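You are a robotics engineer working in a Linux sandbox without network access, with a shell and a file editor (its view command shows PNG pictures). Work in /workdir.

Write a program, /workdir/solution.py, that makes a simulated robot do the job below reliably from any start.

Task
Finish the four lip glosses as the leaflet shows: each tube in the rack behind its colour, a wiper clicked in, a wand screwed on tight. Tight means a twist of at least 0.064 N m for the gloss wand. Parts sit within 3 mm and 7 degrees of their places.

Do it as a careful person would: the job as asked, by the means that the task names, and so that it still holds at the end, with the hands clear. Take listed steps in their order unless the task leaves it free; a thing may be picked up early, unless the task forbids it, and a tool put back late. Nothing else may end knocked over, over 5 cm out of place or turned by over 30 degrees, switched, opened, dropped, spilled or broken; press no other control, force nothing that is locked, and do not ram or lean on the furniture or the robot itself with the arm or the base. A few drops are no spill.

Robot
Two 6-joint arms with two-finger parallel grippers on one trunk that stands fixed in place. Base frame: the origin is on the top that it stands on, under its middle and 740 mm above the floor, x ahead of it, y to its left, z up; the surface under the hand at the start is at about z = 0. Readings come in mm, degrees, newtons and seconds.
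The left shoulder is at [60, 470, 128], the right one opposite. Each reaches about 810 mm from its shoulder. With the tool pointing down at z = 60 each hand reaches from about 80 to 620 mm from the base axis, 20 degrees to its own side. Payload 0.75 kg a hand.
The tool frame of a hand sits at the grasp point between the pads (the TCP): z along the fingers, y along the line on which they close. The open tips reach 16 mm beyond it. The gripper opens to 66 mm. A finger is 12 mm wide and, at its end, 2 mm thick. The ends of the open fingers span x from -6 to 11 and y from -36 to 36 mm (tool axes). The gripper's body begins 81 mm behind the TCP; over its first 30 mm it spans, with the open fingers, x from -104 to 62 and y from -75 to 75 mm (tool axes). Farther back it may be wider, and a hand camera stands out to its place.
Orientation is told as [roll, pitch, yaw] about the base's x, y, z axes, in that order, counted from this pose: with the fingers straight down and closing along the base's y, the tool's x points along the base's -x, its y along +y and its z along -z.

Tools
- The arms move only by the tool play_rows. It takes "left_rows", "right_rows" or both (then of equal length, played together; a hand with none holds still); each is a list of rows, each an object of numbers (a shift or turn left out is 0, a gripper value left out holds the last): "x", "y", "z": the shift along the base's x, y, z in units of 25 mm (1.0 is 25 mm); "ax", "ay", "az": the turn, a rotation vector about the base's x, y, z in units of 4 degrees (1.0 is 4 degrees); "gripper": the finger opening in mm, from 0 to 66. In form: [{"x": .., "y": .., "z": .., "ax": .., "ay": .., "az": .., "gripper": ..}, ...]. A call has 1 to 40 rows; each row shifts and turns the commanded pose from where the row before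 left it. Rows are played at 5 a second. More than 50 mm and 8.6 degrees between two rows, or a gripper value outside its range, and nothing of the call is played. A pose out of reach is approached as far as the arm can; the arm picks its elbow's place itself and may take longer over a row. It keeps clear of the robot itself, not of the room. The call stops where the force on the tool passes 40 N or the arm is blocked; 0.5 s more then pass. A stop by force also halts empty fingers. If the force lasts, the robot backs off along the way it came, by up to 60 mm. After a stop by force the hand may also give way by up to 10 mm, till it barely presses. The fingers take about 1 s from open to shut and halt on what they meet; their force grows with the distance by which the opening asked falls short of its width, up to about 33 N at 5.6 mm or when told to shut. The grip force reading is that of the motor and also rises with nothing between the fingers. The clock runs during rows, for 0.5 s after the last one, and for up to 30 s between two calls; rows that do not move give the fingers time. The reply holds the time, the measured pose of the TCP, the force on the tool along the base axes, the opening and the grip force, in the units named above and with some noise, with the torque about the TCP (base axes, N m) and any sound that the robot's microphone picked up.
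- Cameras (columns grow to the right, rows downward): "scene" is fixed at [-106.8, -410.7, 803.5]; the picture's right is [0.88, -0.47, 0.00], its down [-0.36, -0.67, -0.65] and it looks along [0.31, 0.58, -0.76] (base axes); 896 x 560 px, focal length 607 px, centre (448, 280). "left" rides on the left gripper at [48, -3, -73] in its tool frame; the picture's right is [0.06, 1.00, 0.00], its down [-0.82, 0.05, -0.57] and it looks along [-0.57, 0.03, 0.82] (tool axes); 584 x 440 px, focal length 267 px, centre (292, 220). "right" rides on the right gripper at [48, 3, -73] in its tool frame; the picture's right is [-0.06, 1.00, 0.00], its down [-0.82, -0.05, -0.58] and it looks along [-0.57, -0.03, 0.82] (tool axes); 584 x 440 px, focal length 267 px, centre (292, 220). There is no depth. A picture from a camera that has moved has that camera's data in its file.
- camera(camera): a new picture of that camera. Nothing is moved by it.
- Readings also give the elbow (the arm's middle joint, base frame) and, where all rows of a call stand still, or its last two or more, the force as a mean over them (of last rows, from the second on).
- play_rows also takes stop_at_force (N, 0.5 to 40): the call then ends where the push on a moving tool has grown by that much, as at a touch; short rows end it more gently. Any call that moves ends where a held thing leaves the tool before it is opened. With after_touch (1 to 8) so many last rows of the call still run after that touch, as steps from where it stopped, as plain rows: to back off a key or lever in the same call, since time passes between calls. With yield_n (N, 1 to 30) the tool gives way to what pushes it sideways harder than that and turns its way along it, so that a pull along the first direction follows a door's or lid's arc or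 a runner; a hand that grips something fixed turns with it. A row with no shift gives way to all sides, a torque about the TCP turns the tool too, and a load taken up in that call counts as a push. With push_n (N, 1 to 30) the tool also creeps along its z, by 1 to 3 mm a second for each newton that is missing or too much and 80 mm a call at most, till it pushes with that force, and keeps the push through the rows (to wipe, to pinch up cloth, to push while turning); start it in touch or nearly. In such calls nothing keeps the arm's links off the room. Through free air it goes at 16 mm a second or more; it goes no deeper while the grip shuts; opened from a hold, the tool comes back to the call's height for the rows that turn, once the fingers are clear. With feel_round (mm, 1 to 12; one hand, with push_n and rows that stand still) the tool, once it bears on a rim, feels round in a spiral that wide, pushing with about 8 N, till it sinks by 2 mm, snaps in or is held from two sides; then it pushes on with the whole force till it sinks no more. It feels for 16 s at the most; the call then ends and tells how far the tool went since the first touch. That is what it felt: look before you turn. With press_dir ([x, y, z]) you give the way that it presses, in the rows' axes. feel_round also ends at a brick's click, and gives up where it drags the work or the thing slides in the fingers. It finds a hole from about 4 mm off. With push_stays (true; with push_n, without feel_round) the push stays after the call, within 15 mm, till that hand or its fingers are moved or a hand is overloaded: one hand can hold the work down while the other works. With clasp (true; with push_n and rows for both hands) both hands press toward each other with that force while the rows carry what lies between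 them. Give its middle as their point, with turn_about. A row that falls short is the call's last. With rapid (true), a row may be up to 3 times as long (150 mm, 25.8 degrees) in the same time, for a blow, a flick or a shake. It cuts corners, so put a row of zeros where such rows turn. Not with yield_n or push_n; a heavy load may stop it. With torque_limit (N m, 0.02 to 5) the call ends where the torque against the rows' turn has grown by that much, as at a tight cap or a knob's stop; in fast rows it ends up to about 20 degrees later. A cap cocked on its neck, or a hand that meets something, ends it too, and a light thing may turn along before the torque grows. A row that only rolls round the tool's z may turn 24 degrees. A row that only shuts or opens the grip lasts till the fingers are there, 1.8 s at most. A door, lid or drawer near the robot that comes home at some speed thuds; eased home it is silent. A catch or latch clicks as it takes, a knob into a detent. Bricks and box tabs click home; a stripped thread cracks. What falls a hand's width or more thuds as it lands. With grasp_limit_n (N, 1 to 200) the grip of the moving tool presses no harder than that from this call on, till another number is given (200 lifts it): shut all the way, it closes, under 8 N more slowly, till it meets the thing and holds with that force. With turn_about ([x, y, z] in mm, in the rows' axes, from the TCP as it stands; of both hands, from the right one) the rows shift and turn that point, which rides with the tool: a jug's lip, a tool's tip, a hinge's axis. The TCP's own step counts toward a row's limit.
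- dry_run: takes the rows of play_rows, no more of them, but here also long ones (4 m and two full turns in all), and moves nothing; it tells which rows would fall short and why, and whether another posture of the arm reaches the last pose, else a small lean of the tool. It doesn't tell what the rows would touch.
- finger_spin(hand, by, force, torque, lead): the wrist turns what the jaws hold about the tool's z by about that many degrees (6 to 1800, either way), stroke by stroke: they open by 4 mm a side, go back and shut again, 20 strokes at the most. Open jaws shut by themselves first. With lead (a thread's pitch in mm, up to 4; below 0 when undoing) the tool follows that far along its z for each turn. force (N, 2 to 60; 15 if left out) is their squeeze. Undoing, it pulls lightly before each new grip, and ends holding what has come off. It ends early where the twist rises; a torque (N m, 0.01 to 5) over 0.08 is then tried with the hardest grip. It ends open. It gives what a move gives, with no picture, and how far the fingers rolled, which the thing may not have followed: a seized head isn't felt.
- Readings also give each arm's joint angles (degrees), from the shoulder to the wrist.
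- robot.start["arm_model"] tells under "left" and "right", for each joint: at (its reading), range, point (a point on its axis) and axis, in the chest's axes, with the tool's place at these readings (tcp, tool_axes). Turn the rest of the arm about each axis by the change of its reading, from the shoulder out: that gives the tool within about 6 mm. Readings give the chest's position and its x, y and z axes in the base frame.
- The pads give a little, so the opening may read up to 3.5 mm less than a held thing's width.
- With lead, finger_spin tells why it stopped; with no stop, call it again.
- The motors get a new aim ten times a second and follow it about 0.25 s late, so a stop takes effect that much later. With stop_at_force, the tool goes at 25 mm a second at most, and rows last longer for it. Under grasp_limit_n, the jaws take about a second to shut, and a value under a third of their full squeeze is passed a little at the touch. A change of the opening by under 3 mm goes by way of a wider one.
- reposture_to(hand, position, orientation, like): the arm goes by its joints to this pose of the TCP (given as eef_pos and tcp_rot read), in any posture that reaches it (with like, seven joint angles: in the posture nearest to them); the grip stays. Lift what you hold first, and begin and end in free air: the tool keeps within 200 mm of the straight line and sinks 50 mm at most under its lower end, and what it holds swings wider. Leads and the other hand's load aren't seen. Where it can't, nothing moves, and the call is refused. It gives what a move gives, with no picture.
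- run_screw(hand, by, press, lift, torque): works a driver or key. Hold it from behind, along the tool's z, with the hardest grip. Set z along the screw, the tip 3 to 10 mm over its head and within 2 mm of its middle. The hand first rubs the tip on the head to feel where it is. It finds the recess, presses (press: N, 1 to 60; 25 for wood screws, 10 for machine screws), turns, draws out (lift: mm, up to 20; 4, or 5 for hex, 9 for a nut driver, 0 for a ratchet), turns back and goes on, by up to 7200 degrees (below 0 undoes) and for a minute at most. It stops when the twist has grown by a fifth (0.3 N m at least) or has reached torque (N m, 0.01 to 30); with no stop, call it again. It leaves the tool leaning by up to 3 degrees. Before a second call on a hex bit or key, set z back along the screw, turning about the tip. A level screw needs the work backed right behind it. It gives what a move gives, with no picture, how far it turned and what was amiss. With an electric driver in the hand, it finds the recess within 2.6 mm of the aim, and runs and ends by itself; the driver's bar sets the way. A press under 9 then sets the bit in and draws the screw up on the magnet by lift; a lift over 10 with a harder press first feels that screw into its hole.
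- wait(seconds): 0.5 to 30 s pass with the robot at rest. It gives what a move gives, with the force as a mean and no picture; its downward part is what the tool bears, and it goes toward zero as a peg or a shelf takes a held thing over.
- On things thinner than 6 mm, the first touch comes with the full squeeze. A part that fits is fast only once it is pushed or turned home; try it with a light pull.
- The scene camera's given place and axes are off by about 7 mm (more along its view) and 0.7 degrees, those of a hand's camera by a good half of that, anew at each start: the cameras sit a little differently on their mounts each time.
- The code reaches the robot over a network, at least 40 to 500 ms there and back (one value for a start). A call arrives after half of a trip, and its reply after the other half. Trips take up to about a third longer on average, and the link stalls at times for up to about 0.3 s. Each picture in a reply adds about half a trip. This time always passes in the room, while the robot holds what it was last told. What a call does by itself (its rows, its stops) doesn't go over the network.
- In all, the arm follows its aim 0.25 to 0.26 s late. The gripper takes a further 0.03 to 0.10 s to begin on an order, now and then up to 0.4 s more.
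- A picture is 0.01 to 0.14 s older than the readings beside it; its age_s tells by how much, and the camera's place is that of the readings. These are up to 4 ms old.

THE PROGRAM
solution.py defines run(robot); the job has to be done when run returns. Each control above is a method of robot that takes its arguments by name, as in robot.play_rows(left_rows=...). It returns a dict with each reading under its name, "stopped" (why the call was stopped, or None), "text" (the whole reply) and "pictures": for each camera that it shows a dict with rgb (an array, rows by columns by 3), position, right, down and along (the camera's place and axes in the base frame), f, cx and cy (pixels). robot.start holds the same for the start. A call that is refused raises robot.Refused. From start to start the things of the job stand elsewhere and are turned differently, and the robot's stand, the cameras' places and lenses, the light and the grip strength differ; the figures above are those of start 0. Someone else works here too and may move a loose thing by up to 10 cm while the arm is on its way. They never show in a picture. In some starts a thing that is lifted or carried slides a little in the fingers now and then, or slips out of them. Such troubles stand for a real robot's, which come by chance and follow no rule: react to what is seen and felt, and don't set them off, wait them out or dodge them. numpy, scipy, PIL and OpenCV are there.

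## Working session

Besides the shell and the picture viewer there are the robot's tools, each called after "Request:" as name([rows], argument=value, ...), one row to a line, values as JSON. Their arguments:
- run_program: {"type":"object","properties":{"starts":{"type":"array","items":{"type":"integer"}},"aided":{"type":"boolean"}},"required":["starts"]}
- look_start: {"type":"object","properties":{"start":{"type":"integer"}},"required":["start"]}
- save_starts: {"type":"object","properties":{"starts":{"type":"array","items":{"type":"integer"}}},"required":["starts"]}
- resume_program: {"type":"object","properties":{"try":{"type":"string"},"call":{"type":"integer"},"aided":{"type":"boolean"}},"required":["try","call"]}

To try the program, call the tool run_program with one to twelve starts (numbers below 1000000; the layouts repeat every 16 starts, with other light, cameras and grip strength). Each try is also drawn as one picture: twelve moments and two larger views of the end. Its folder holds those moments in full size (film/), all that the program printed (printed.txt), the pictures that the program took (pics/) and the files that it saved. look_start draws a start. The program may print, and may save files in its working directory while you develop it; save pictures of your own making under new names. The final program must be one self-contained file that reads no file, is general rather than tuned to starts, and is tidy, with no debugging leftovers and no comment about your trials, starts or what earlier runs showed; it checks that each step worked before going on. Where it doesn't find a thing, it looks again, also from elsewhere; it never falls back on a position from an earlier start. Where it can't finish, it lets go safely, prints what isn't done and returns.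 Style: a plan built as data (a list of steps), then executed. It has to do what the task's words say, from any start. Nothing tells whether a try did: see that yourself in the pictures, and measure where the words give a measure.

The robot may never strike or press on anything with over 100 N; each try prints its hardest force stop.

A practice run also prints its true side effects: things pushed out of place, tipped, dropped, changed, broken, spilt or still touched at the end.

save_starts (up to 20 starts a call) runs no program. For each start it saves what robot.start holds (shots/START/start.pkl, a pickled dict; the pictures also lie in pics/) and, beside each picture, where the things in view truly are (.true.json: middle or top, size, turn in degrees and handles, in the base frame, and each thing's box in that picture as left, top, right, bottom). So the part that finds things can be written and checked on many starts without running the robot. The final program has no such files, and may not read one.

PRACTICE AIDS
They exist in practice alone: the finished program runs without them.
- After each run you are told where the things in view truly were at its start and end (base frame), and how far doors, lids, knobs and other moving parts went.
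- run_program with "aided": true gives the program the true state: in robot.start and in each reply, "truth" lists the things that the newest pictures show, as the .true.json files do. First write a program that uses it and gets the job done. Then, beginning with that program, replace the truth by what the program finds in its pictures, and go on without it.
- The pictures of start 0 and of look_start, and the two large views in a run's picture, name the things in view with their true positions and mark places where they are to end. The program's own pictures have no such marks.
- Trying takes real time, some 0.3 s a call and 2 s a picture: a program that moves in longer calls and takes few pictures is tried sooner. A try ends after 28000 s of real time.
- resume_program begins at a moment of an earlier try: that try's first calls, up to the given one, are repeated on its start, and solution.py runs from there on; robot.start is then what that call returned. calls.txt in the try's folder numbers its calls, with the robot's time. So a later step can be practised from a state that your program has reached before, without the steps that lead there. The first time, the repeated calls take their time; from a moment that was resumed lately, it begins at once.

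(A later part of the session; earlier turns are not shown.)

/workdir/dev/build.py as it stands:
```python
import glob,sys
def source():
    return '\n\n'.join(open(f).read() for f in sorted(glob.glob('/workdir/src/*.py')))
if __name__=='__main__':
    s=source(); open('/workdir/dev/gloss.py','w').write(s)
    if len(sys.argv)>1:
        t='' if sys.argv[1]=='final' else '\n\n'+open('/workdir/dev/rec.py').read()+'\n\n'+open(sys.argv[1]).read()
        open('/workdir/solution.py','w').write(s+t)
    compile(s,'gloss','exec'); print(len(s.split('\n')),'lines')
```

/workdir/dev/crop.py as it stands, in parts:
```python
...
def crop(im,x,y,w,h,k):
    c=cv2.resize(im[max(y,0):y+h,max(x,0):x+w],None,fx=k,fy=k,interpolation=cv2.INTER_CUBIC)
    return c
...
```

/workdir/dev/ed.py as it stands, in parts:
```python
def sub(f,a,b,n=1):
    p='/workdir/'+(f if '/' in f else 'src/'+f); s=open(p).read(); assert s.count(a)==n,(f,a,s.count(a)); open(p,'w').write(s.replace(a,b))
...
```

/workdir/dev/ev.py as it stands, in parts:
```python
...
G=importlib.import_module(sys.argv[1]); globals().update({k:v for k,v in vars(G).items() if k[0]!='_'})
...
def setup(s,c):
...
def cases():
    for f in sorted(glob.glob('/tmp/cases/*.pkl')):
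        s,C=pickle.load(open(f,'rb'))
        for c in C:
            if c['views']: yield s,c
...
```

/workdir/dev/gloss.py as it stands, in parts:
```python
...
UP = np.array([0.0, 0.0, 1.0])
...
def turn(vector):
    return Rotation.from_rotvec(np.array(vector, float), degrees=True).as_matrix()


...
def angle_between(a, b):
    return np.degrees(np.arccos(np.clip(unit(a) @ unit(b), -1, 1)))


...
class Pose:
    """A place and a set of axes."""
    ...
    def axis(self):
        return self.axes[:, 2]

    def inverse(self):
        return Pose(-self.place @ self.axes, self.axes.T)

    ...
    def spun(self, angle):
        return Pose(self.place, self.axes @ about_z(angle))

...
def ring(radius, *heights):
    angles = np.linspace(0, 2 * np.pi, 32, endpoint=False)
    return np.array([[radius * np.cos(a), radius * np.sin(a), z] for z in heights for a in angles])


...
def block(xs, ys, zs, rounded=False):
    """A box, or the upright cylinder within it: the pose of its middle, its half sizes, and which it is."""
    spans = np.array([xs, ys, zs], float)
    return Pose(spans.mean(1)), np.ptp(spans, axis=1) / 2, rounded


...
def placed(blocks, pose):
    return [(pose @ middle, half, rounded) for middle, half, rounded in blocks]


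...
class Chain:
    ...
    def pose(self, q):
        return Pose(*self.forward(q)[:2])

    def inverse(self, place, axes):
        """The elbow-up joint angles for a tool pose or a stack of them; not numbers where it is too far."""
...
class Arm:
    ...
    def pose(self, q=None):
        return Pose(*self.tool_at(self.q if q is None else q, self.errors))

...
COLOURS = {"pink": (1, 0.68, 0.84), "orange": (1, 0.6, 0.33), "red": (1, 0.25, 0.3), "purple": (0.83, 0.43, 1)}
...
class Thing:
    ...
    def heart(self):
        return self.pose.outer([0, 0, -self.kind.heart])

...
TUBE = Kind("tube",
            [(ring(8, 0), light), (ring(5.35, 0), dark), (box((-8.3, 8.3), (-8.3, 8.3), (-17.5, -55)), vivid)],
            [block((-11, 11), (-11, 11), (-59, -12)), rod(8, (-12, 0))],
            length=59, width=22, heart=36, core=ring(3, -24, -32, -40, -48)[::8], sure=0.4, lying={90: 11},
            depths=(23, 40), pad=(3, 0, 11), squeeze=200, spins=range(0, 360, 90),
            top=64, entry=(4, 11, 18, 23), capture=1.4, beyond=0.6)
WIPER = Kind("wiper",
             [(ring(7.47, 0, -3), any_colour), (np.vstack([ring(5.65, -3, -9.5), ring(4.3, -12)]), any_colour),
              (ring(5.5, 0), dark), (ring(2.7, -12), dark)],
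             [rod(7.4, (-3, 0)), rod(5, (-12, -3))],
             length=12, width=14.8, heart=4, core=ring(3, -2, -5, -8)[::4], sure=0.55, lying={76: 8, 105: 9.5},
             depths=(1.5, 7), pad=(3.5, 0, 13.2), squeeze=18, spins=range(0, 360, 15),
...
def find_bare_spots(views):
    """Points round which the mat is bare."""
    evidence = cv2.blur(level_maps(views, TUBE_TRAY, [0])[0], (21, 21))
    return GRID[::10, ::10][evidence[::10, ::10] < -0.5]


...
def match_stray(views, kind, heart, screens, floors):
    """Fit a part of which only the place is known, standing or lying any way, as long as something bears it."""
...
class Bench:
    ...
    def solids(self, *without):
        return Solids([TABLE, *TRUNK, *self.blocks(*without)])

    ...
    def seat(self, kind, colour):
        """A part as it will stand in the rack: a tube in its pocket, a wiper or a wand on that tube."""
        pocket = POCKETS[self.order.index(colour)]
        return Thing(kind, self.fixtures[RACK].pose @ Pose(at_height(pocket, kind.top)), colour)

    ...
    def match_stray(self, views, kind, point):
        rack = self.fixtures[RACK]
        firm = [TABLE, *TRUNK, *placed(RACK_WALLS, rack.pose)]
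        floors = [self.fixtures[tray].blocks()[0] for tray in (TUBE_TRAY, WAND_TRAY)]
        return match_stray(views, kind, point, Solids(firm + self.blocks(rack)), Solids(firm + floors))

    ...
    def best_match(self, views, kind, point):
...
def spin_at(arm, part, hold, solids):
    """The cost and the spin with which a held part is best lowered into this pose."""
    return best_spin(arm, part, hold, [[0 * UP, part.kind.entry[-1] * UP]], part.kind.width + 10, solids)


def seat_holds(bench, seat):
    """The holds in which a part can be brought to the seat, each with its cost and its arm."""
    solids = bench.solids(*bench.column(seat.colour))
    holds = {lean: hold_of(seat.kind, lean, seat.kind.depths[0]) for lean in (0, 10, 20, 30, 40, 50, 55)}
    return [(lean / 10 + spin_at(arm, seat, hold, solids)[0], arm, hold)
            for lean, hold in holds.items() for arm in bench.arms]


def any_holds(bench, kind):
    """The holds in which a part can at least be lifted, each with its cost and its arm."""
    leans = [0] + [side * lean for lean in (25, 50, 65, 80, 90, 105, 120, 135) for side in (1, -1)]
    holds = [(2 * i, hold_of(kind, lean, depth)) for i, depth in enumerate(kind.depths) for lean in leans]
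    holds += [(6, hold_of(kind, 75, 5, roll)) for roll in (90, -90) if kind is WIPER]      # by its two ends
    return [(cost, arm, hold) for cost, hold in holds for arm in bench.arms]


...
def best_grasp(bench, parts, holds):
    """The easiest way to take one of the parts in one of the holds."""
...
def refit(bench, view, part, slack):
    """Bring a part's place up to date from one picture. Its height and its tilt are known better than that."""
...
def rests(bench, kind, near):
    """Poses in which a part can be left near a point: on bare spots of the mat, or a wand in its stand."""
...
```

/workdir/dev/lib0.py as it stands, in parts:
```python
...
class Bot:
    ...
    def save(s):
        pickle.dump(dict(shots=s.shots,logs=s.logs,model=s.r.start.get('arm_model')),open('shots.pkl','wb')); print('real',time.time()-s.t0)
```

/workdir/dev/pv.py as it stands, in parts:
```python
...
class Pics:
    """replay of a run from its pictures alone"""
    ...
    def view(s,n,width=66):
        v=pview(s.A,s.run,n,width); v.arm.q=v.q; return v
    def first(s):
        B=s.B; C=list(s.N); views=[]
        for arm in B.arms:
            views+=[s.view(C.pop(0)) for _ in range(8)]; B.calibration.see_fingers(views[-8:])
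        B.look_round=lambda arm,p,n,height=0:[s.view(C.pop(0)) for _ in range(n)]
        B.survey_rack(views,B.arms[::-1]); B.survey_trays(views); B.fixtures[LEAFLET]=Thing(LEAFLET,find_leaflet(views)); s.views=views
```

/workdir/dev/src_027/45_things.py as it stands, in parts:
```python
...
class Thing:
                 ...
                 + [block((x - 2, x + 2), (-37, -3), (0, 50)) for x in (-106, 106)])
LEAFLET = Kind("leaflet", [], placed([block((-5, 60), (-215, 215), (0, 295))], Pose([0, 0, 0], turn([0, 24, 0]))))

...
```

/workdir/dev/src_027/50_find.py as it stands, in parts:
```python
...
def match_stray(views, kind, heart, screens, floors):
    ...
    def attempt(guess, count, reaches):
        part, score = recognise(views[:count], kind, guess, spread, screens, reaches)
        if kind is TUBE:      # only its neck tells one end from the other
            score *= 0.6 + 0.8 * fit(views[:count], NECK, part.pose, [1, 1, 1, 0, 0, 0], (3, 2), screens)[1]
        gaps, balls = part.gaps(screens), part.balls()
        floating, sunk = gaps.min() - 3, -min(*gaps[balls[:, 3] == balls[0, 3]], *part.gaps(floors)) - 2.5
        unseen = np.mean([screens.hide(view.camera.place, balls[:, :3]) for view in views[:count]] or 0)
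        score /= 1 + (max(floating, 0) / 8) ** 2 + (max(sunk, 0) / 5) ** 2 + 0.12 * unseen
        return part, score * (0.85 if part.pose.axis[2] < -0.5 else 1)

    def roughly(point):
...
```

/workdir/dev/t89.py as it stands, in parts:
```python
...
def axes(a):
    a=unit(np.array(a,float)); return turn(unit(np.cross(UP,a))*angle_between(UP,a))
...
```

View /tmp/s1.png

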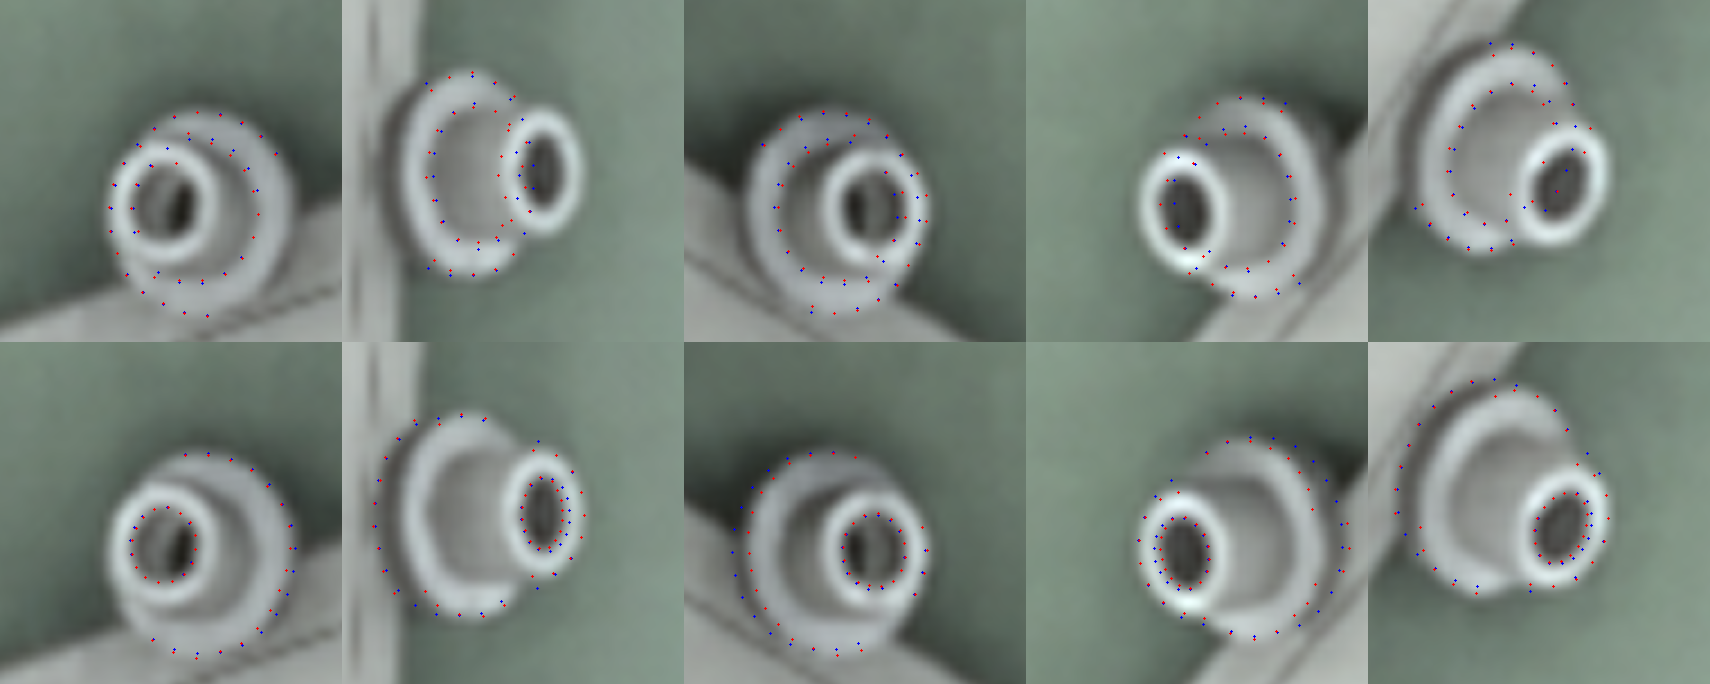

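View /tmp/s.png

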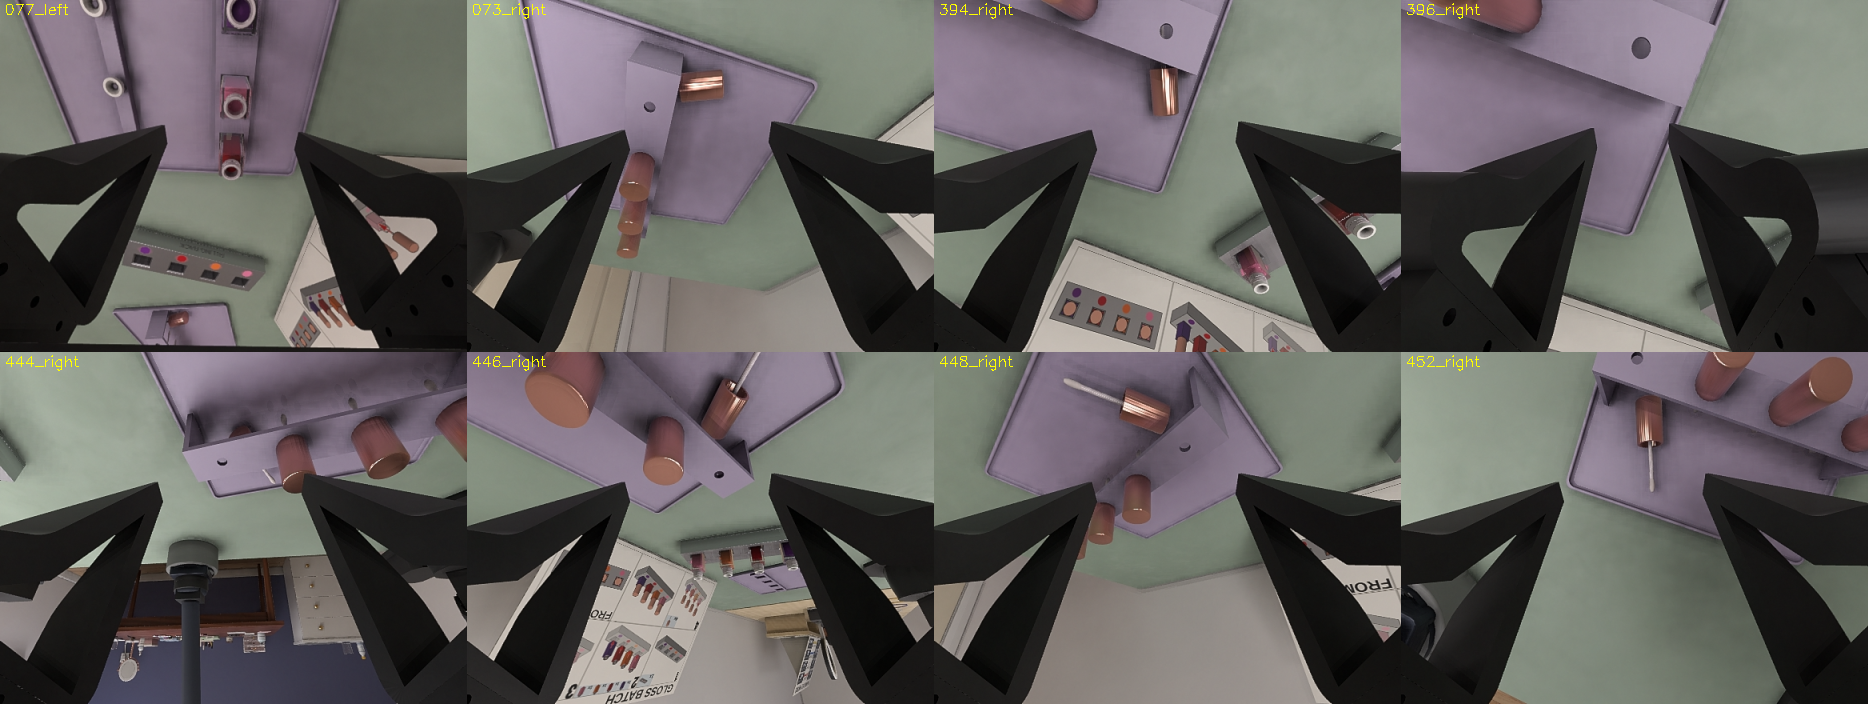

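```bash
cd /workdir/dev; export OMP_NUM_THREADS=1; cat > t90.py <<'EOF'
"""wiper ends: best score with the top up against the best with the top down, for two shapes"""
import sys
k=int(sys.argv[1]); sys.argv=['ev','gloss']
from ev import *
import pv
base=list(WIPER.shape); shapes={'old':base,'new':base+[(ring(4.3,-12),light)]}
def both(B,V,pt):
    out=[]
    for name,sh in shapes.items():
        WIPER.shape=sh; log=[]; rec=G.recognise
        def spy(views,*a):
            p,s=rec(views,*a)
            if len(a[-1])==3: log.append((s,p.pose.axis[2]))
            return p,s
        G.recognise=spy; p,s=B.match_stray(V,WIPER,pt); G.recognise=rec
        out.append('%s: tilt %3.0f up %.2f down %.2f'%(name,angle_between(p.pose.axis,UP),max([s for s,z in log if z>-.5]+[0]),max([s for s,z in log if z<=-.5]+[0])))
    return '   '.join(out)
if k==0:
    P=pv.Pics('028_start172'); P.first()
    for ns in ((446,448,450),(488,490,492),(549,551,553)): print(ns,'true 138',both(P.B,[P.view(n) for n in ns],np.array([455,109,7.])),flush=True)
    for c in COLOURS: P.B.mounted[TUBE,c]=P.B.seat(TUBE,c)
    print('on neck true 180',both(P.B,[P.view(n) for n in (625,627,630)],P.B.seat(WIPER,'purple').heart()),flush=True)
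n=0
for j,(s,c) in enumerate(cases()):
    if c['kind']!='wiper': continue
    n+=1
    if n%2!=k: continue
    B,V,kind,true=setup(s,c)
    if true: print(j,c['run'][-3:],'true %3d z %2.0f'%(true[2],true[1][2]),both(B,V,true[1]+[1,1,1]),flush=True)
EOF
(timeout 420 python t90.py 1 > /tmp/a.txt 2>&1 &); timeout 420 python t90.py 0; sleep 3; cat /tmp/a.txt
```

```text
(446, 448, 450) true 138 old: tilt  48 up 0.82 down 0.85   new: tilt  48 up 0.82 down 0.86
(488, 490, 492) true 138 old: tilt 138 up 0.73 down 0.87   new: tilt 139 up 0.73 down 0.86
(549, 551, 553) true 138 old: tilt  38 up 0.78 down 0.84   new: tilt  42 up 0.80 down 0.85
on neck true 180 old: tilt 179 up 0.54 down 0.83   new: tilt 180 up 0.49 down 0.82
8 116 true   0 z 63 old: tilt   1 up 0.91 down 0.00   new: tilt   1 up 0.91 down 0.00
15 108 true  11 z 12 old: tilt  12 up 0.92 down 0.00   new: tilt  12 up 0.92 down 0.00
45 109 true   0 z 11 old: tilt   2 up 0.87 down 0.00   new: tilt   2 up 0.87 down 0.00
56 110 true 180 z 33 old: tilt 179 up 0.65 down 0.88   new: tilt 179 up 0.66 down 0.88
58 110 true 180 z 33 old: tilt 179 up 0.68 down 0.84   new: tilt 179 up 0.68 down 0.87
65 111 true  68 z 11 old: tilt  68 up 0.72 down 0.00   new: tilt  68 up 0.72 down 0.44
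75 113 true   0 z 11 old: tilt   1 up 0.86 down 0.00   new: tilt   1 up 0.86 down 0.00
81 113 true   0 z 11 old: tilt   1 up 0.87 down 0.00   new: tilt   1 up 0.87 down 0.00
85 113 true  68 z  6 old: tilt  72 up 0.71 down 0.00   new: tilt  72 up 0.71 down 0.00
87 113 true  68 z  6 old: tilt  66 up 0.61 down 0.00   new: tilt  66 up 0.61 down 0.00
110 117 true  68 z 11 old: tilt  62 up 0.63 down 0.00   new: tilt  62 up 0.63 down 0.00
115 119 true  78 z 12 old: tilt  80 up 0.71 down 0.60   new: tilt  80 up 0.70 down 0.00
137 135 true  78 z 12 old: tilt  78 up 0.75 down 0.00   new: tilt  78 up 0.72 down 0.00
2 t67 true  68 z 11 old: tilt  66 up 0.73 down 0.00   new: tilt  66 up 0.73 down 0.00
13 108 true  11 z 12 old: tilt  13 up 0.93 down 0.00   new: tilt  13 up 0.93 down 0.00
17 108 true   0 z 63 old: tilt   1 up 0.84 down 0.00   new: tilt   1 up 0.84 down 0.00
57 110 true 180 z 33 old: tilt 179 up 0.63 down 0.86   new: tilt 179 up 0.63 down 0.85
59 110 true  68 z  6 old: tilt  64 up 0.57 down 0.00   new: tilt  64 up 0.57 down 0.00
66 111 true  68 z  6 old: tilt  70 up 0.70 down 0.00   new: tilt  66 up 0.66 down 0.00
76 113 true  72 z 11 old: tilt  76 up 0.68 down 0.00   new: tilt  76 up 0.68 down 0.00
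82 113 true  72 z 11 old: tilt  76 up 0.70 down 0.00   new: tilt  76 up 0.70 down 0.00
99 114 true   0 z  6 old: tilt   1 up 0.89 down 0.00   new: tilt   1 up 0.89 down 0.00
109 117 true  68 z 11 old: tilt  68 up 0.61 down 0.00   new: tilt  66 up 0.63 down 0.00
111 117 true  31 z 66 old: tilt  32 up 0.86 down 0.00   new: tilt  32 up 0.86 down 0.00
127 119 true  78 z 12 old: tilt  80 up 0.66 down 0.60   new: tilt  82 up 0.66 down 0.00
```

```bash
cd /workdir/dev; export OMP_NUM_THREADS=1; diff -r ../src src_027 && echo src unchanged; grep -n "0.85 if" ../src/50_find.py; python - <<'EOF'
from ed import *
sub('50_find.py','''        return part, score * (0.85 if part.pose.axis[2] < -0.5 else 1)
''','''        if part.pose.axis[2] < -0.5:      # only a wiper shows plainly that it stands on its head
            score *= 0.98 if kind is WIPER else 0.85
        return part, score
''')
sub('dev/t90.py',"shapes={'old':base,'new':base+[(ring(4.3,-12),light)]}","shapes={'now':base}")
EOF
python build.py; (timeout 420 python t90.py 1 > /tmp/a.txt 2>&1 &); timeout 420 python t90.py 0; sleep 3; cat /tmp/a.txt
```

```text
src unchanged
227:        return part, score * (0.85 if part.pose.axis[2] < -0.5 else 1)
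2029 lines
(446, 448, 450) true 138 now: tilt 138 up 0.77 down 0.85
(488, 490, 492) true 138 now: tilt 138 up 0.73 down 0.87
(549, 551, 553) true 138 now: tilt 138 up 0.75 down 0.85
on neck true 180 now: tilt 179 up 0.54 down 0.83
8 116 true   0 z 63 now: tilt   1 up 0.91 down 0.00
15 108 true  11 z 12 now: tilt  12 up 0.92 down 0.00
45 109 true   0 z 11 now: tilt   2 up 0.87 down 0.00
56 110 true 180 z 33 now: tilt 179 up 0.65 down 0.88
58 110 true 180 z 33 now: tilt 179 up 0.68 down 0.84
65 111 true  68 z 11 now: tilt  68 up 0.72 down 0.54
75 113 true   0 z 11 now: tilt   1 up 0.86 down 0.58
81 113 true   0 z 11 now: tilt   1 up 0.87 down 0.61
85 113 true  68 z  6 now: tilt  72 up 0.71 down 0.00
87 113 true  68 z  6 now: tilt  66 up 0.61 down 0.58
110 117 true  68 z 11 now: tilt  62 up 0.63 down 0.56
115 119 true  78 z 12 now: tilt  80 up 0.71 down 0.60
137 135 true  78 z 12 now: tilt  78 up 0.75 down 0.51
2 t67 true  68 z 11 now: tilt  66 up 0.73 down 0.54
13 108 true  11 z 12 now: tilt  13 up 0.93 down 0.00
17 108 true   0 z 63 now: tilt   1 up 0.84 down 0.00
57 110 true 180 z 33 now: tilt 179 up 0.63 down 0.86
59 110 true  68 z  6 now: tilt  64 up 0.57 down 0.53
66 111 true  68 z  6 now: tilt  70 up 0.70 down 0.45
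76 113 true  72 z 11 now: tilt  76 up 0.68 down 0.55
82 113 true  72 z 11 now: tilt  76 up 0.70 down 0.56
99 114 true   0 z  6 now: tilt   1 up 0.89 down 0.00
109 117 true  68 z 11 now: tilt  68 up 0.61 down 0.00
111 117 true  31 z 66 now: tilt  32 up 0.86 down 0.43
127 119 true  78 z 12 now: tilt  80 up 0.66 down 0.60
```

```bash
cd /workdir/dev; export OMP_NUM_THREADS=1; python - <<'EOF'
from ed import *
sub('50_find.py','''        if part.pose.axis[2] < -0.5:      # only a wiper shows plainly that it stands on its head
            score *= 0.98 if kind is WIPER else 0.85
        return part, score
''','''        doubtful = part.pose.axis[2] < -0.5 and not (kind is WIPER and score > 0.75)      # on its head, yet not plainly
        return part, score * (0.85 if doubtful else 1)
''')
EOF
python build.py; python lint.py | grep -v "undefined top"; (timeout 200 python t90.py 1 > /tmp/a.txt 2>&1 &); timeout 200 python t90.py 0; sleep 3; cat /tmp/a.txt
```

```text
2028 lines
unused ['run']
long []
(446, 448, 450) true 138 now: tilt 138 up 0.77 down 0.85
(488, 490, 492) true 138 now: tilt 138 up 0.73 down 0.87
(549, 551, 553) true 138 now: tilt 138 up 0.78 down 0.85
on neck true 180 now: tilt 179 up 0.54 down 0.83
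8 116 true   0 z 63 now: tilt   1 up 0.91 down 0.00
15 108 true  11 z 12 now: tilt  12 up 0.92 down 0.00
45 109 true   0 z 11 now: tilt   2 up 0.87 down 0.00
56 110 true 180 z 33 now: tilt 179 up 0.65 down 0.88
58 110 true 180 z 33 now: tilt 179 up 0.68 down 0.84
65 111 true  68 z 11 now: tilt  68 up 0.72 down 0.00
75 113 true   0 z 11 now: tilt   1 up 0.86 down 0.00
81 113 true   0 z 11 now: tilt   1 up 0.87 down 0.00
85 113 true  68 z  6 now: tilt  72 up 0.71 down 0.00
87 113 true  68 z  6 now: tilt  66 up 0.61 down 0.00
110 117 true  68 z 11 now: tilt  62 up 0.63 down 0.00
115 119 true  78 z 12 now: tilt  80 up 0.71 down 0.60
137 135 true  78 z 12 now: tilt  78 up 0.75 down 0.00
2 t67 true  68 z 11 now: tilt  66 up 0.73 down 0.00
13 108 true  11 z 12 now: tilt  13 up 0.93 down 0.00
17 108 true   0 z 63 now: tilt   1 up 0.84 down 0.00
57 110 true 180 z 33 now: tilt 179 up 0.63 down 0.86
59 110 true  68 z  6 now: tilt  64 up 0.57 down 0.00
66 111 true  68 z  6 now: tilt  70 up 0.70 down 0.00
76 113 true  72 z 11 now: tilt  76 up 0.68 down 0.00
82 113 true  72 z 11 now: tilt  76 up 0.70 down 0.00
99 114 true   0 z  6 now: tilt   1 up 0.89 down 0.00
109 117 true  68 z 11 now: tilt  68 up 0.61 down 0.00
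111 117 true  31 z 66 now: tilt  32 up 0.86 down 0.00
127 119 true  78 z 12 now: tilt  80 up 0.66 down 0.60
```

```bash
cd /workdir/dev; export OMP_NUM_THREADS=1; python - <<'EOF'
from ed import *
sub('45_things.py','''placed([block((-5, 60), (-215, 215), (0, 295))], Pose([0, 0, 0], turn([0, 24, 0])))''','''placed([block((-1, 60), (-215, 215), (0, 295))], Pose([0, 0, 0], turn([0, 23, 0])))''')
EOF
python build.py; cat > t91.py <<'EOF'
from pv import *
import time
P=Pics('028_start172'); P.first(); B=P.B; L=B.fixtures[LEAFLET]; B.bare=find_bare_spots(P.views)
for c in COLOURS:
    for k in (TUBE,)+((WIPER,) if c!='purple' else ()): B.mounted[k,c]=B.seat(k,c)
holds=seat_holds(B,B.seat(WIPER,'purple'))
for ns in ((446,448,450),(549,551,553)):
    B.loose=[]; B.fixtures[LEAFLET]=L
    part,s=B.best_match([P.view(n) for n in ns],WIPER,np.array([455,109,7.])); part.stray=True; B.loose=[part]; print(part.pose.place,part.pose.axis,s)
    for gx in (-3,-2,-1,0,2):
        B.fixtures[LEAFLET]=Thing(LEAFLET,L.pose@Pose([gx,0,0])); g=best_grasp(B,[part],any_holds(B,WIPER))
        if g.part is None: print(' ',gx,'none'); continue
        tool=part.pose.spun(g.spin)@g.hold.inverse(); print(' ',gx,'%.1f'%g.cost,g.arm.name,'tool axis',tool.axis,'close',tool.axes[:,1],'hold',g.hold.place,g.hold.axis,g.opening,len(g.ways))
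        if gx==0:
            best=min((spin_at(g.arm,Thing(WIPER,p),g.hold,B.solids())[0],i) for i,p in enumerate(rests(B,WIPER,np.array([350,60,0.])))); print('    rest',best)
            for n in (556,558):
                q=Thing(WIPER,part.pose); q.stray=True; B.loose=[q]
                try: refit(B,P.view(n,66 if n==556 else 26),q,4 if n==556 else 2); print('    refit',n,q.pose.place,q.pose.axis)
                except Trouble as t: print('    refit',n,t)
                B.loose=[part]
EOF
timeout 400 python t91.py
```

```text
2028 lines
[463.08 108.88   4.82] [ 0.67 -0.05 -0.74] 0.8466452847594779
  -3 none
  -2 none
  -1 none
  0 none
  2 none
[463.21 109.37   4.37] [ 0.67  0.   -0.74] 0.8441333634642046
  -3 none
  -2 none
  -1 none
  0 none
  2 none
```

Request:
save_starts(starts=[173,174,175,176,177,178,179,181,182,183,168,169,170])

```text
shots/173: start.pkl, pics/000_scene.true.json, pics/000_right.true.json, pics/000_left.true.json
shots/174: start.pkl, pics/000_scene.true.json, pics/000_right.true.json, pics/000_left.true.json
shots/175: start.pkl, pics/000_scene.true.json, pics/000_right.true.json, pics/000_left.true.json
shots/176: start.pkl, pics/000_scene.true.json, pics/000_right.true.json, pics/000_left.true.json
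shots/177: start.pkl, pics/000_scene.true.json, pics/000_right.true.json, pics/000_left.true.json
shots/178: start.pkl, pics/000_scene.true.json, pics/000_right.true.json, pics/000_left.true.json
shots/179: start.pkl, pics/000_scene.true.json, pics/000_right.true.json, pics/000_left.true.json
shots/181: start.pkl, pics/000_scene.true.json, pics/000_right.true.json, pics/000_left.true.json
shots/182: start.pkl, pics/000_scene.true.json, pics/000_right.true.json, pics/000_left.true.json
shots/183: start.pkl, pics/000_scene.true.json, pics/000_right.true.json, pics/000_left.true.json
shots/168: start.pkl, pics/000_scene.true.json, pics/000_right.true.json, pics/000_left.true.json
shots/169: start.pkl, pics/000_scene.true.json, pics/000_right.true.json, pics/000_left.true.json
shots/170: start.pkl, pics/000_scene.true.json, pics/000_right.true.json, pics/000_left.true.json
```

```bash
cd /workdir; cmp solution.py dev/solution_027_final.py && echo same; diff -r src dev/src_027; wc solution.py; ls; ls runs 2>/dev/null | tail -15
```

```text
same
diff -r src/45_things.py dev/src_027/45_things.py
71c71
< LEAFLET = Kind("leaflet", [], placed([block((-1, 60), (-215, 215), (0, 295))], Pose([0, 0, 0], turn([0, 23, 0]))))
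---
> LEAFLET = Kind("leaflet", [], placed([block((-5, 60), (-215, 215), (0, 295))], Pose([0, 0, 0], turn([0, 24, 0]))))
diff -r src/50_find.py dev/src_027/50_find.py
227,228c227
<         doubtful = part.pose.axis[2] < -0.5 and not (kind is WIPER and score > 0.75)      # on its head, yet not plainly
<         return part, score * (0.85 if doubtful else 1)
---
>         return part, score * (0.85 if part.pose.axis[2] < -0.5 else 1)
  2026  12344 100255 solution.py
dev
pics
runs
shots
solution.py
src
start0
026_start169
026_start170
026_start171
028_start172
028_start173
028_start174
028_start175
028_start176
028_start177
028_start178
028_start179
028_start180
028_start181
028_start182
028_start183
```

```bash
cd /workdir; ls runs/028_start173; for i in 172 173 180 183; do echo == $i; cat runs/028_start$i/printed.txt | tail -40; done
```

```text
calls.txt
film
film.png
pics
printed.txt
solution.py
== 172
pink, set a wiper in the neck: the left arm was stopped: stopped in row 10 (left hand): the held thing left the tool; the commanded pose is now the measured one
purple, set a wiper in the neck: no wiper for the purple gloss is in the pictures
purple, set a wiper in the neck: no hand can bring a wiper to the purple pocket
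purple, set a wiper in the neck: no hand can bring a wiper to the purple pocket
purple, set a wiper in the neck: the wiper is not where it was seen
All four glosses are finished.
== 173
All four glosses are finished.
== 180
pink, set a wand in the tube: the wand is not where it was seen
All four glosses are finished.
== 183
All four glosses are finished.
```

```bash
cd /workdir; wc -l src/*; sed -n 1,140p src/90_plan.py
```

```text
   167 src/10_base.py
   223 src/20_arm.py
   180 src/30_view.py
   122 src/40_calibration.py
    99 src/45_things.py
   247 src/50_find.py
   192 src/60_room.py
   290 src/70_bench.py
   330 src/80_carry.py
   107 src/85_finish.py
    50 src/90_plan.py
  2007 total
# ---------------------------------------------------------------- the plan

Step = collections.namedtuple("Step", "text action kind colour")


def build_plan():
    """The leaflet's steps: all tubes, then all wipers, then all wands."""
    plan = [Step("stand the tube in the rack", mount, TUBE, colour) for colour in COLOURS]
    for colour in COLOURS:
        plan.append(Step("set a wiper in the neck", mount, WIPER, colour))
        plan.append(Step("click the wiper in", click, WIPER, colour))
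    plan += [Step("set a wand in the tube", mount, WAND, colour) for colour in COLOURS]
    plan += [Step("screw the wand tight", tighten, WAND, colour) for colour in COLOURS]
    return plan


def is_done(bench, step):
    part = bench.mounted.get((step.kind, step.colour))
    return bool(part) and not part.stray and (step.action is mount or part.fast)


def next_step(bench, plan, tries):
    """The first step that is not done, leaving out each gloss whose next step has had all its tries."""
    waiting = [step for step in plan if not is_done(bench, step)]
    stuck = {step.colour for step in waiting if tries[step] == len(SHIFTS)}
    return next((step for step in waiting if step.colour not in stuck), None)


def run(robot):
    bench, plan, tries = Bench(robot), build_plan(), collections.Counter()
    troubles = (Trouble, robot.Refused, ValueError)
    while step := next_step(bench, plan, tries):
        tries[step] += 1
        try:
            if not bench.known:
                bench.survey(tries[step] - 1)
            step.action(bench, step.kind, step.colour)
        except troubles as trouble:
            print(f"{step.colour}, {step.text}: {trouble}")
            bench.known = False
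    for arm in bench.arms:
        try:
            bench.park(arm)
        except troubles as trouble:
            print(f"parking the {arm.name} arm: {trouble}")
    undone = [step for step in plan if not is_done(bench, step)]
    for step in undone:
        print(f"Not done: {step.colour}, {step.text}")
    if not undone:
        print("All four glosses are finished.")
```

```bash
cd /workdir; ls runs/028_start173/film; python -c "
from PIL import Image
im=Image.open('runs/028_start173/film.png'); print(im.size)
import glob
for f in sorted(glob.glob('runs/028_start173/film/*')): print(f, Image.open(f).size)
"
```

```text
00_0s.png
01_48s.png
02_97s.png
03_168s.png
04_235s.png
05_329s.png
06_505s.png
07_689s.png
08_900s.png
09_1053s.png
10_1234s.png
11_1385s.png
(1280, 1000)
runs/028_start173/film/00_0s.png (640, 400)
runs/028_start173/film/01_48s.png (640, 400)
runs/028_start173/film/02_97s.png (640, 400)
runs/028_start173/film/03_168s.png (640, 400)
runs/028_start173/film/04_235s.png (640, 400)
runs/028_start173/film/05_329s.png (640, 400)
runs/028_start173/film/06_505s.png (640, 400)
runs/028_start173/film/07_689s.png (640, 400)
runs/028_start173/film/08_900s.png (640, 400)
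runs/028_start173/film/09_1053s.png (640, 400)
runs/028_start173/film/10_1234s.png (640, 400)
runs/028_start173/film/11_1385s.png (640, 400)
```

View /workdir/runs/028_start180/film.png

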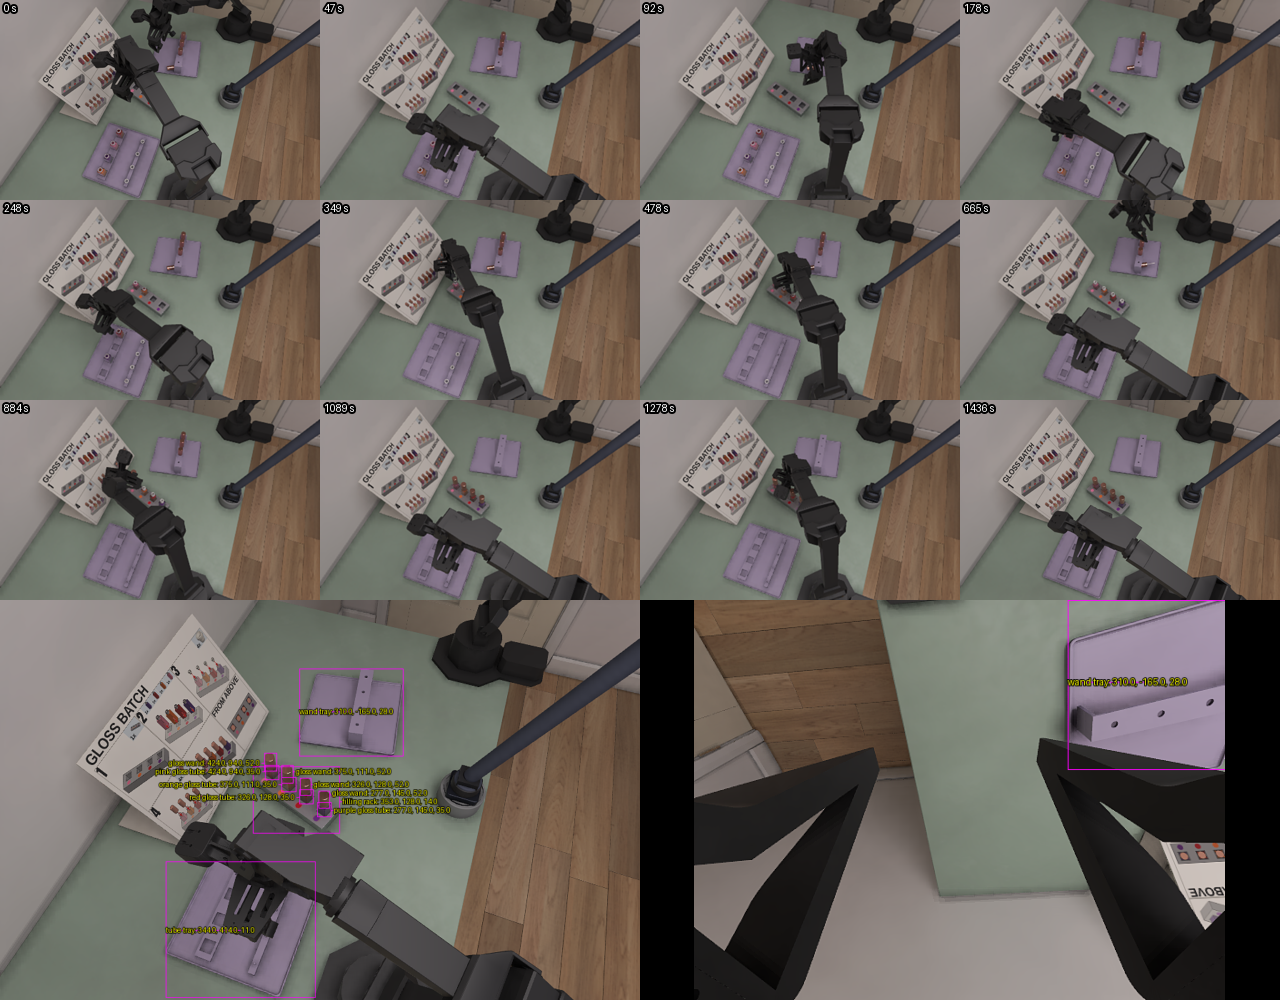

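```bash
cd /workdir; python - <<'EOF'
from PIL import Image, ImageDraw
import glob
starts=[173,174,175,176,177,178,179,181,182,183]
W,H=640,400
for k,grp in enumerate((starts[:6],starts[6:])):
    out=Image.new('RGB',(W*2,H*((len(grp)+1)//2)))
    for i,s in enumerate(grp):
        im=Image.open(f'runs/028_start{s}/film.png').crop((0,600,640,1000))
        ImageDraw.Draw(im).text((5,5),str(s),fill='yellow')
        out.paste(im,((i%2)*W,(i//2)*H))
    out.save(f'/tmp/ends{k}.png')
EOF
for i in 174 175 176 177 178 179 181 182; do echo "$i: $(cat runs/028_start$i/printed.txt | tr '\n' '|')"; done
```

```text
174: All four glosses are finished.|
175: All four glosses are finished.|
176: All four glosses are finished.|
177: All four glosses are finished.|
178: All four glosses are finished.|
179: All four glosses are finished.|
181: All four glosses are finished.|
182: All four glosses are finished.|
```

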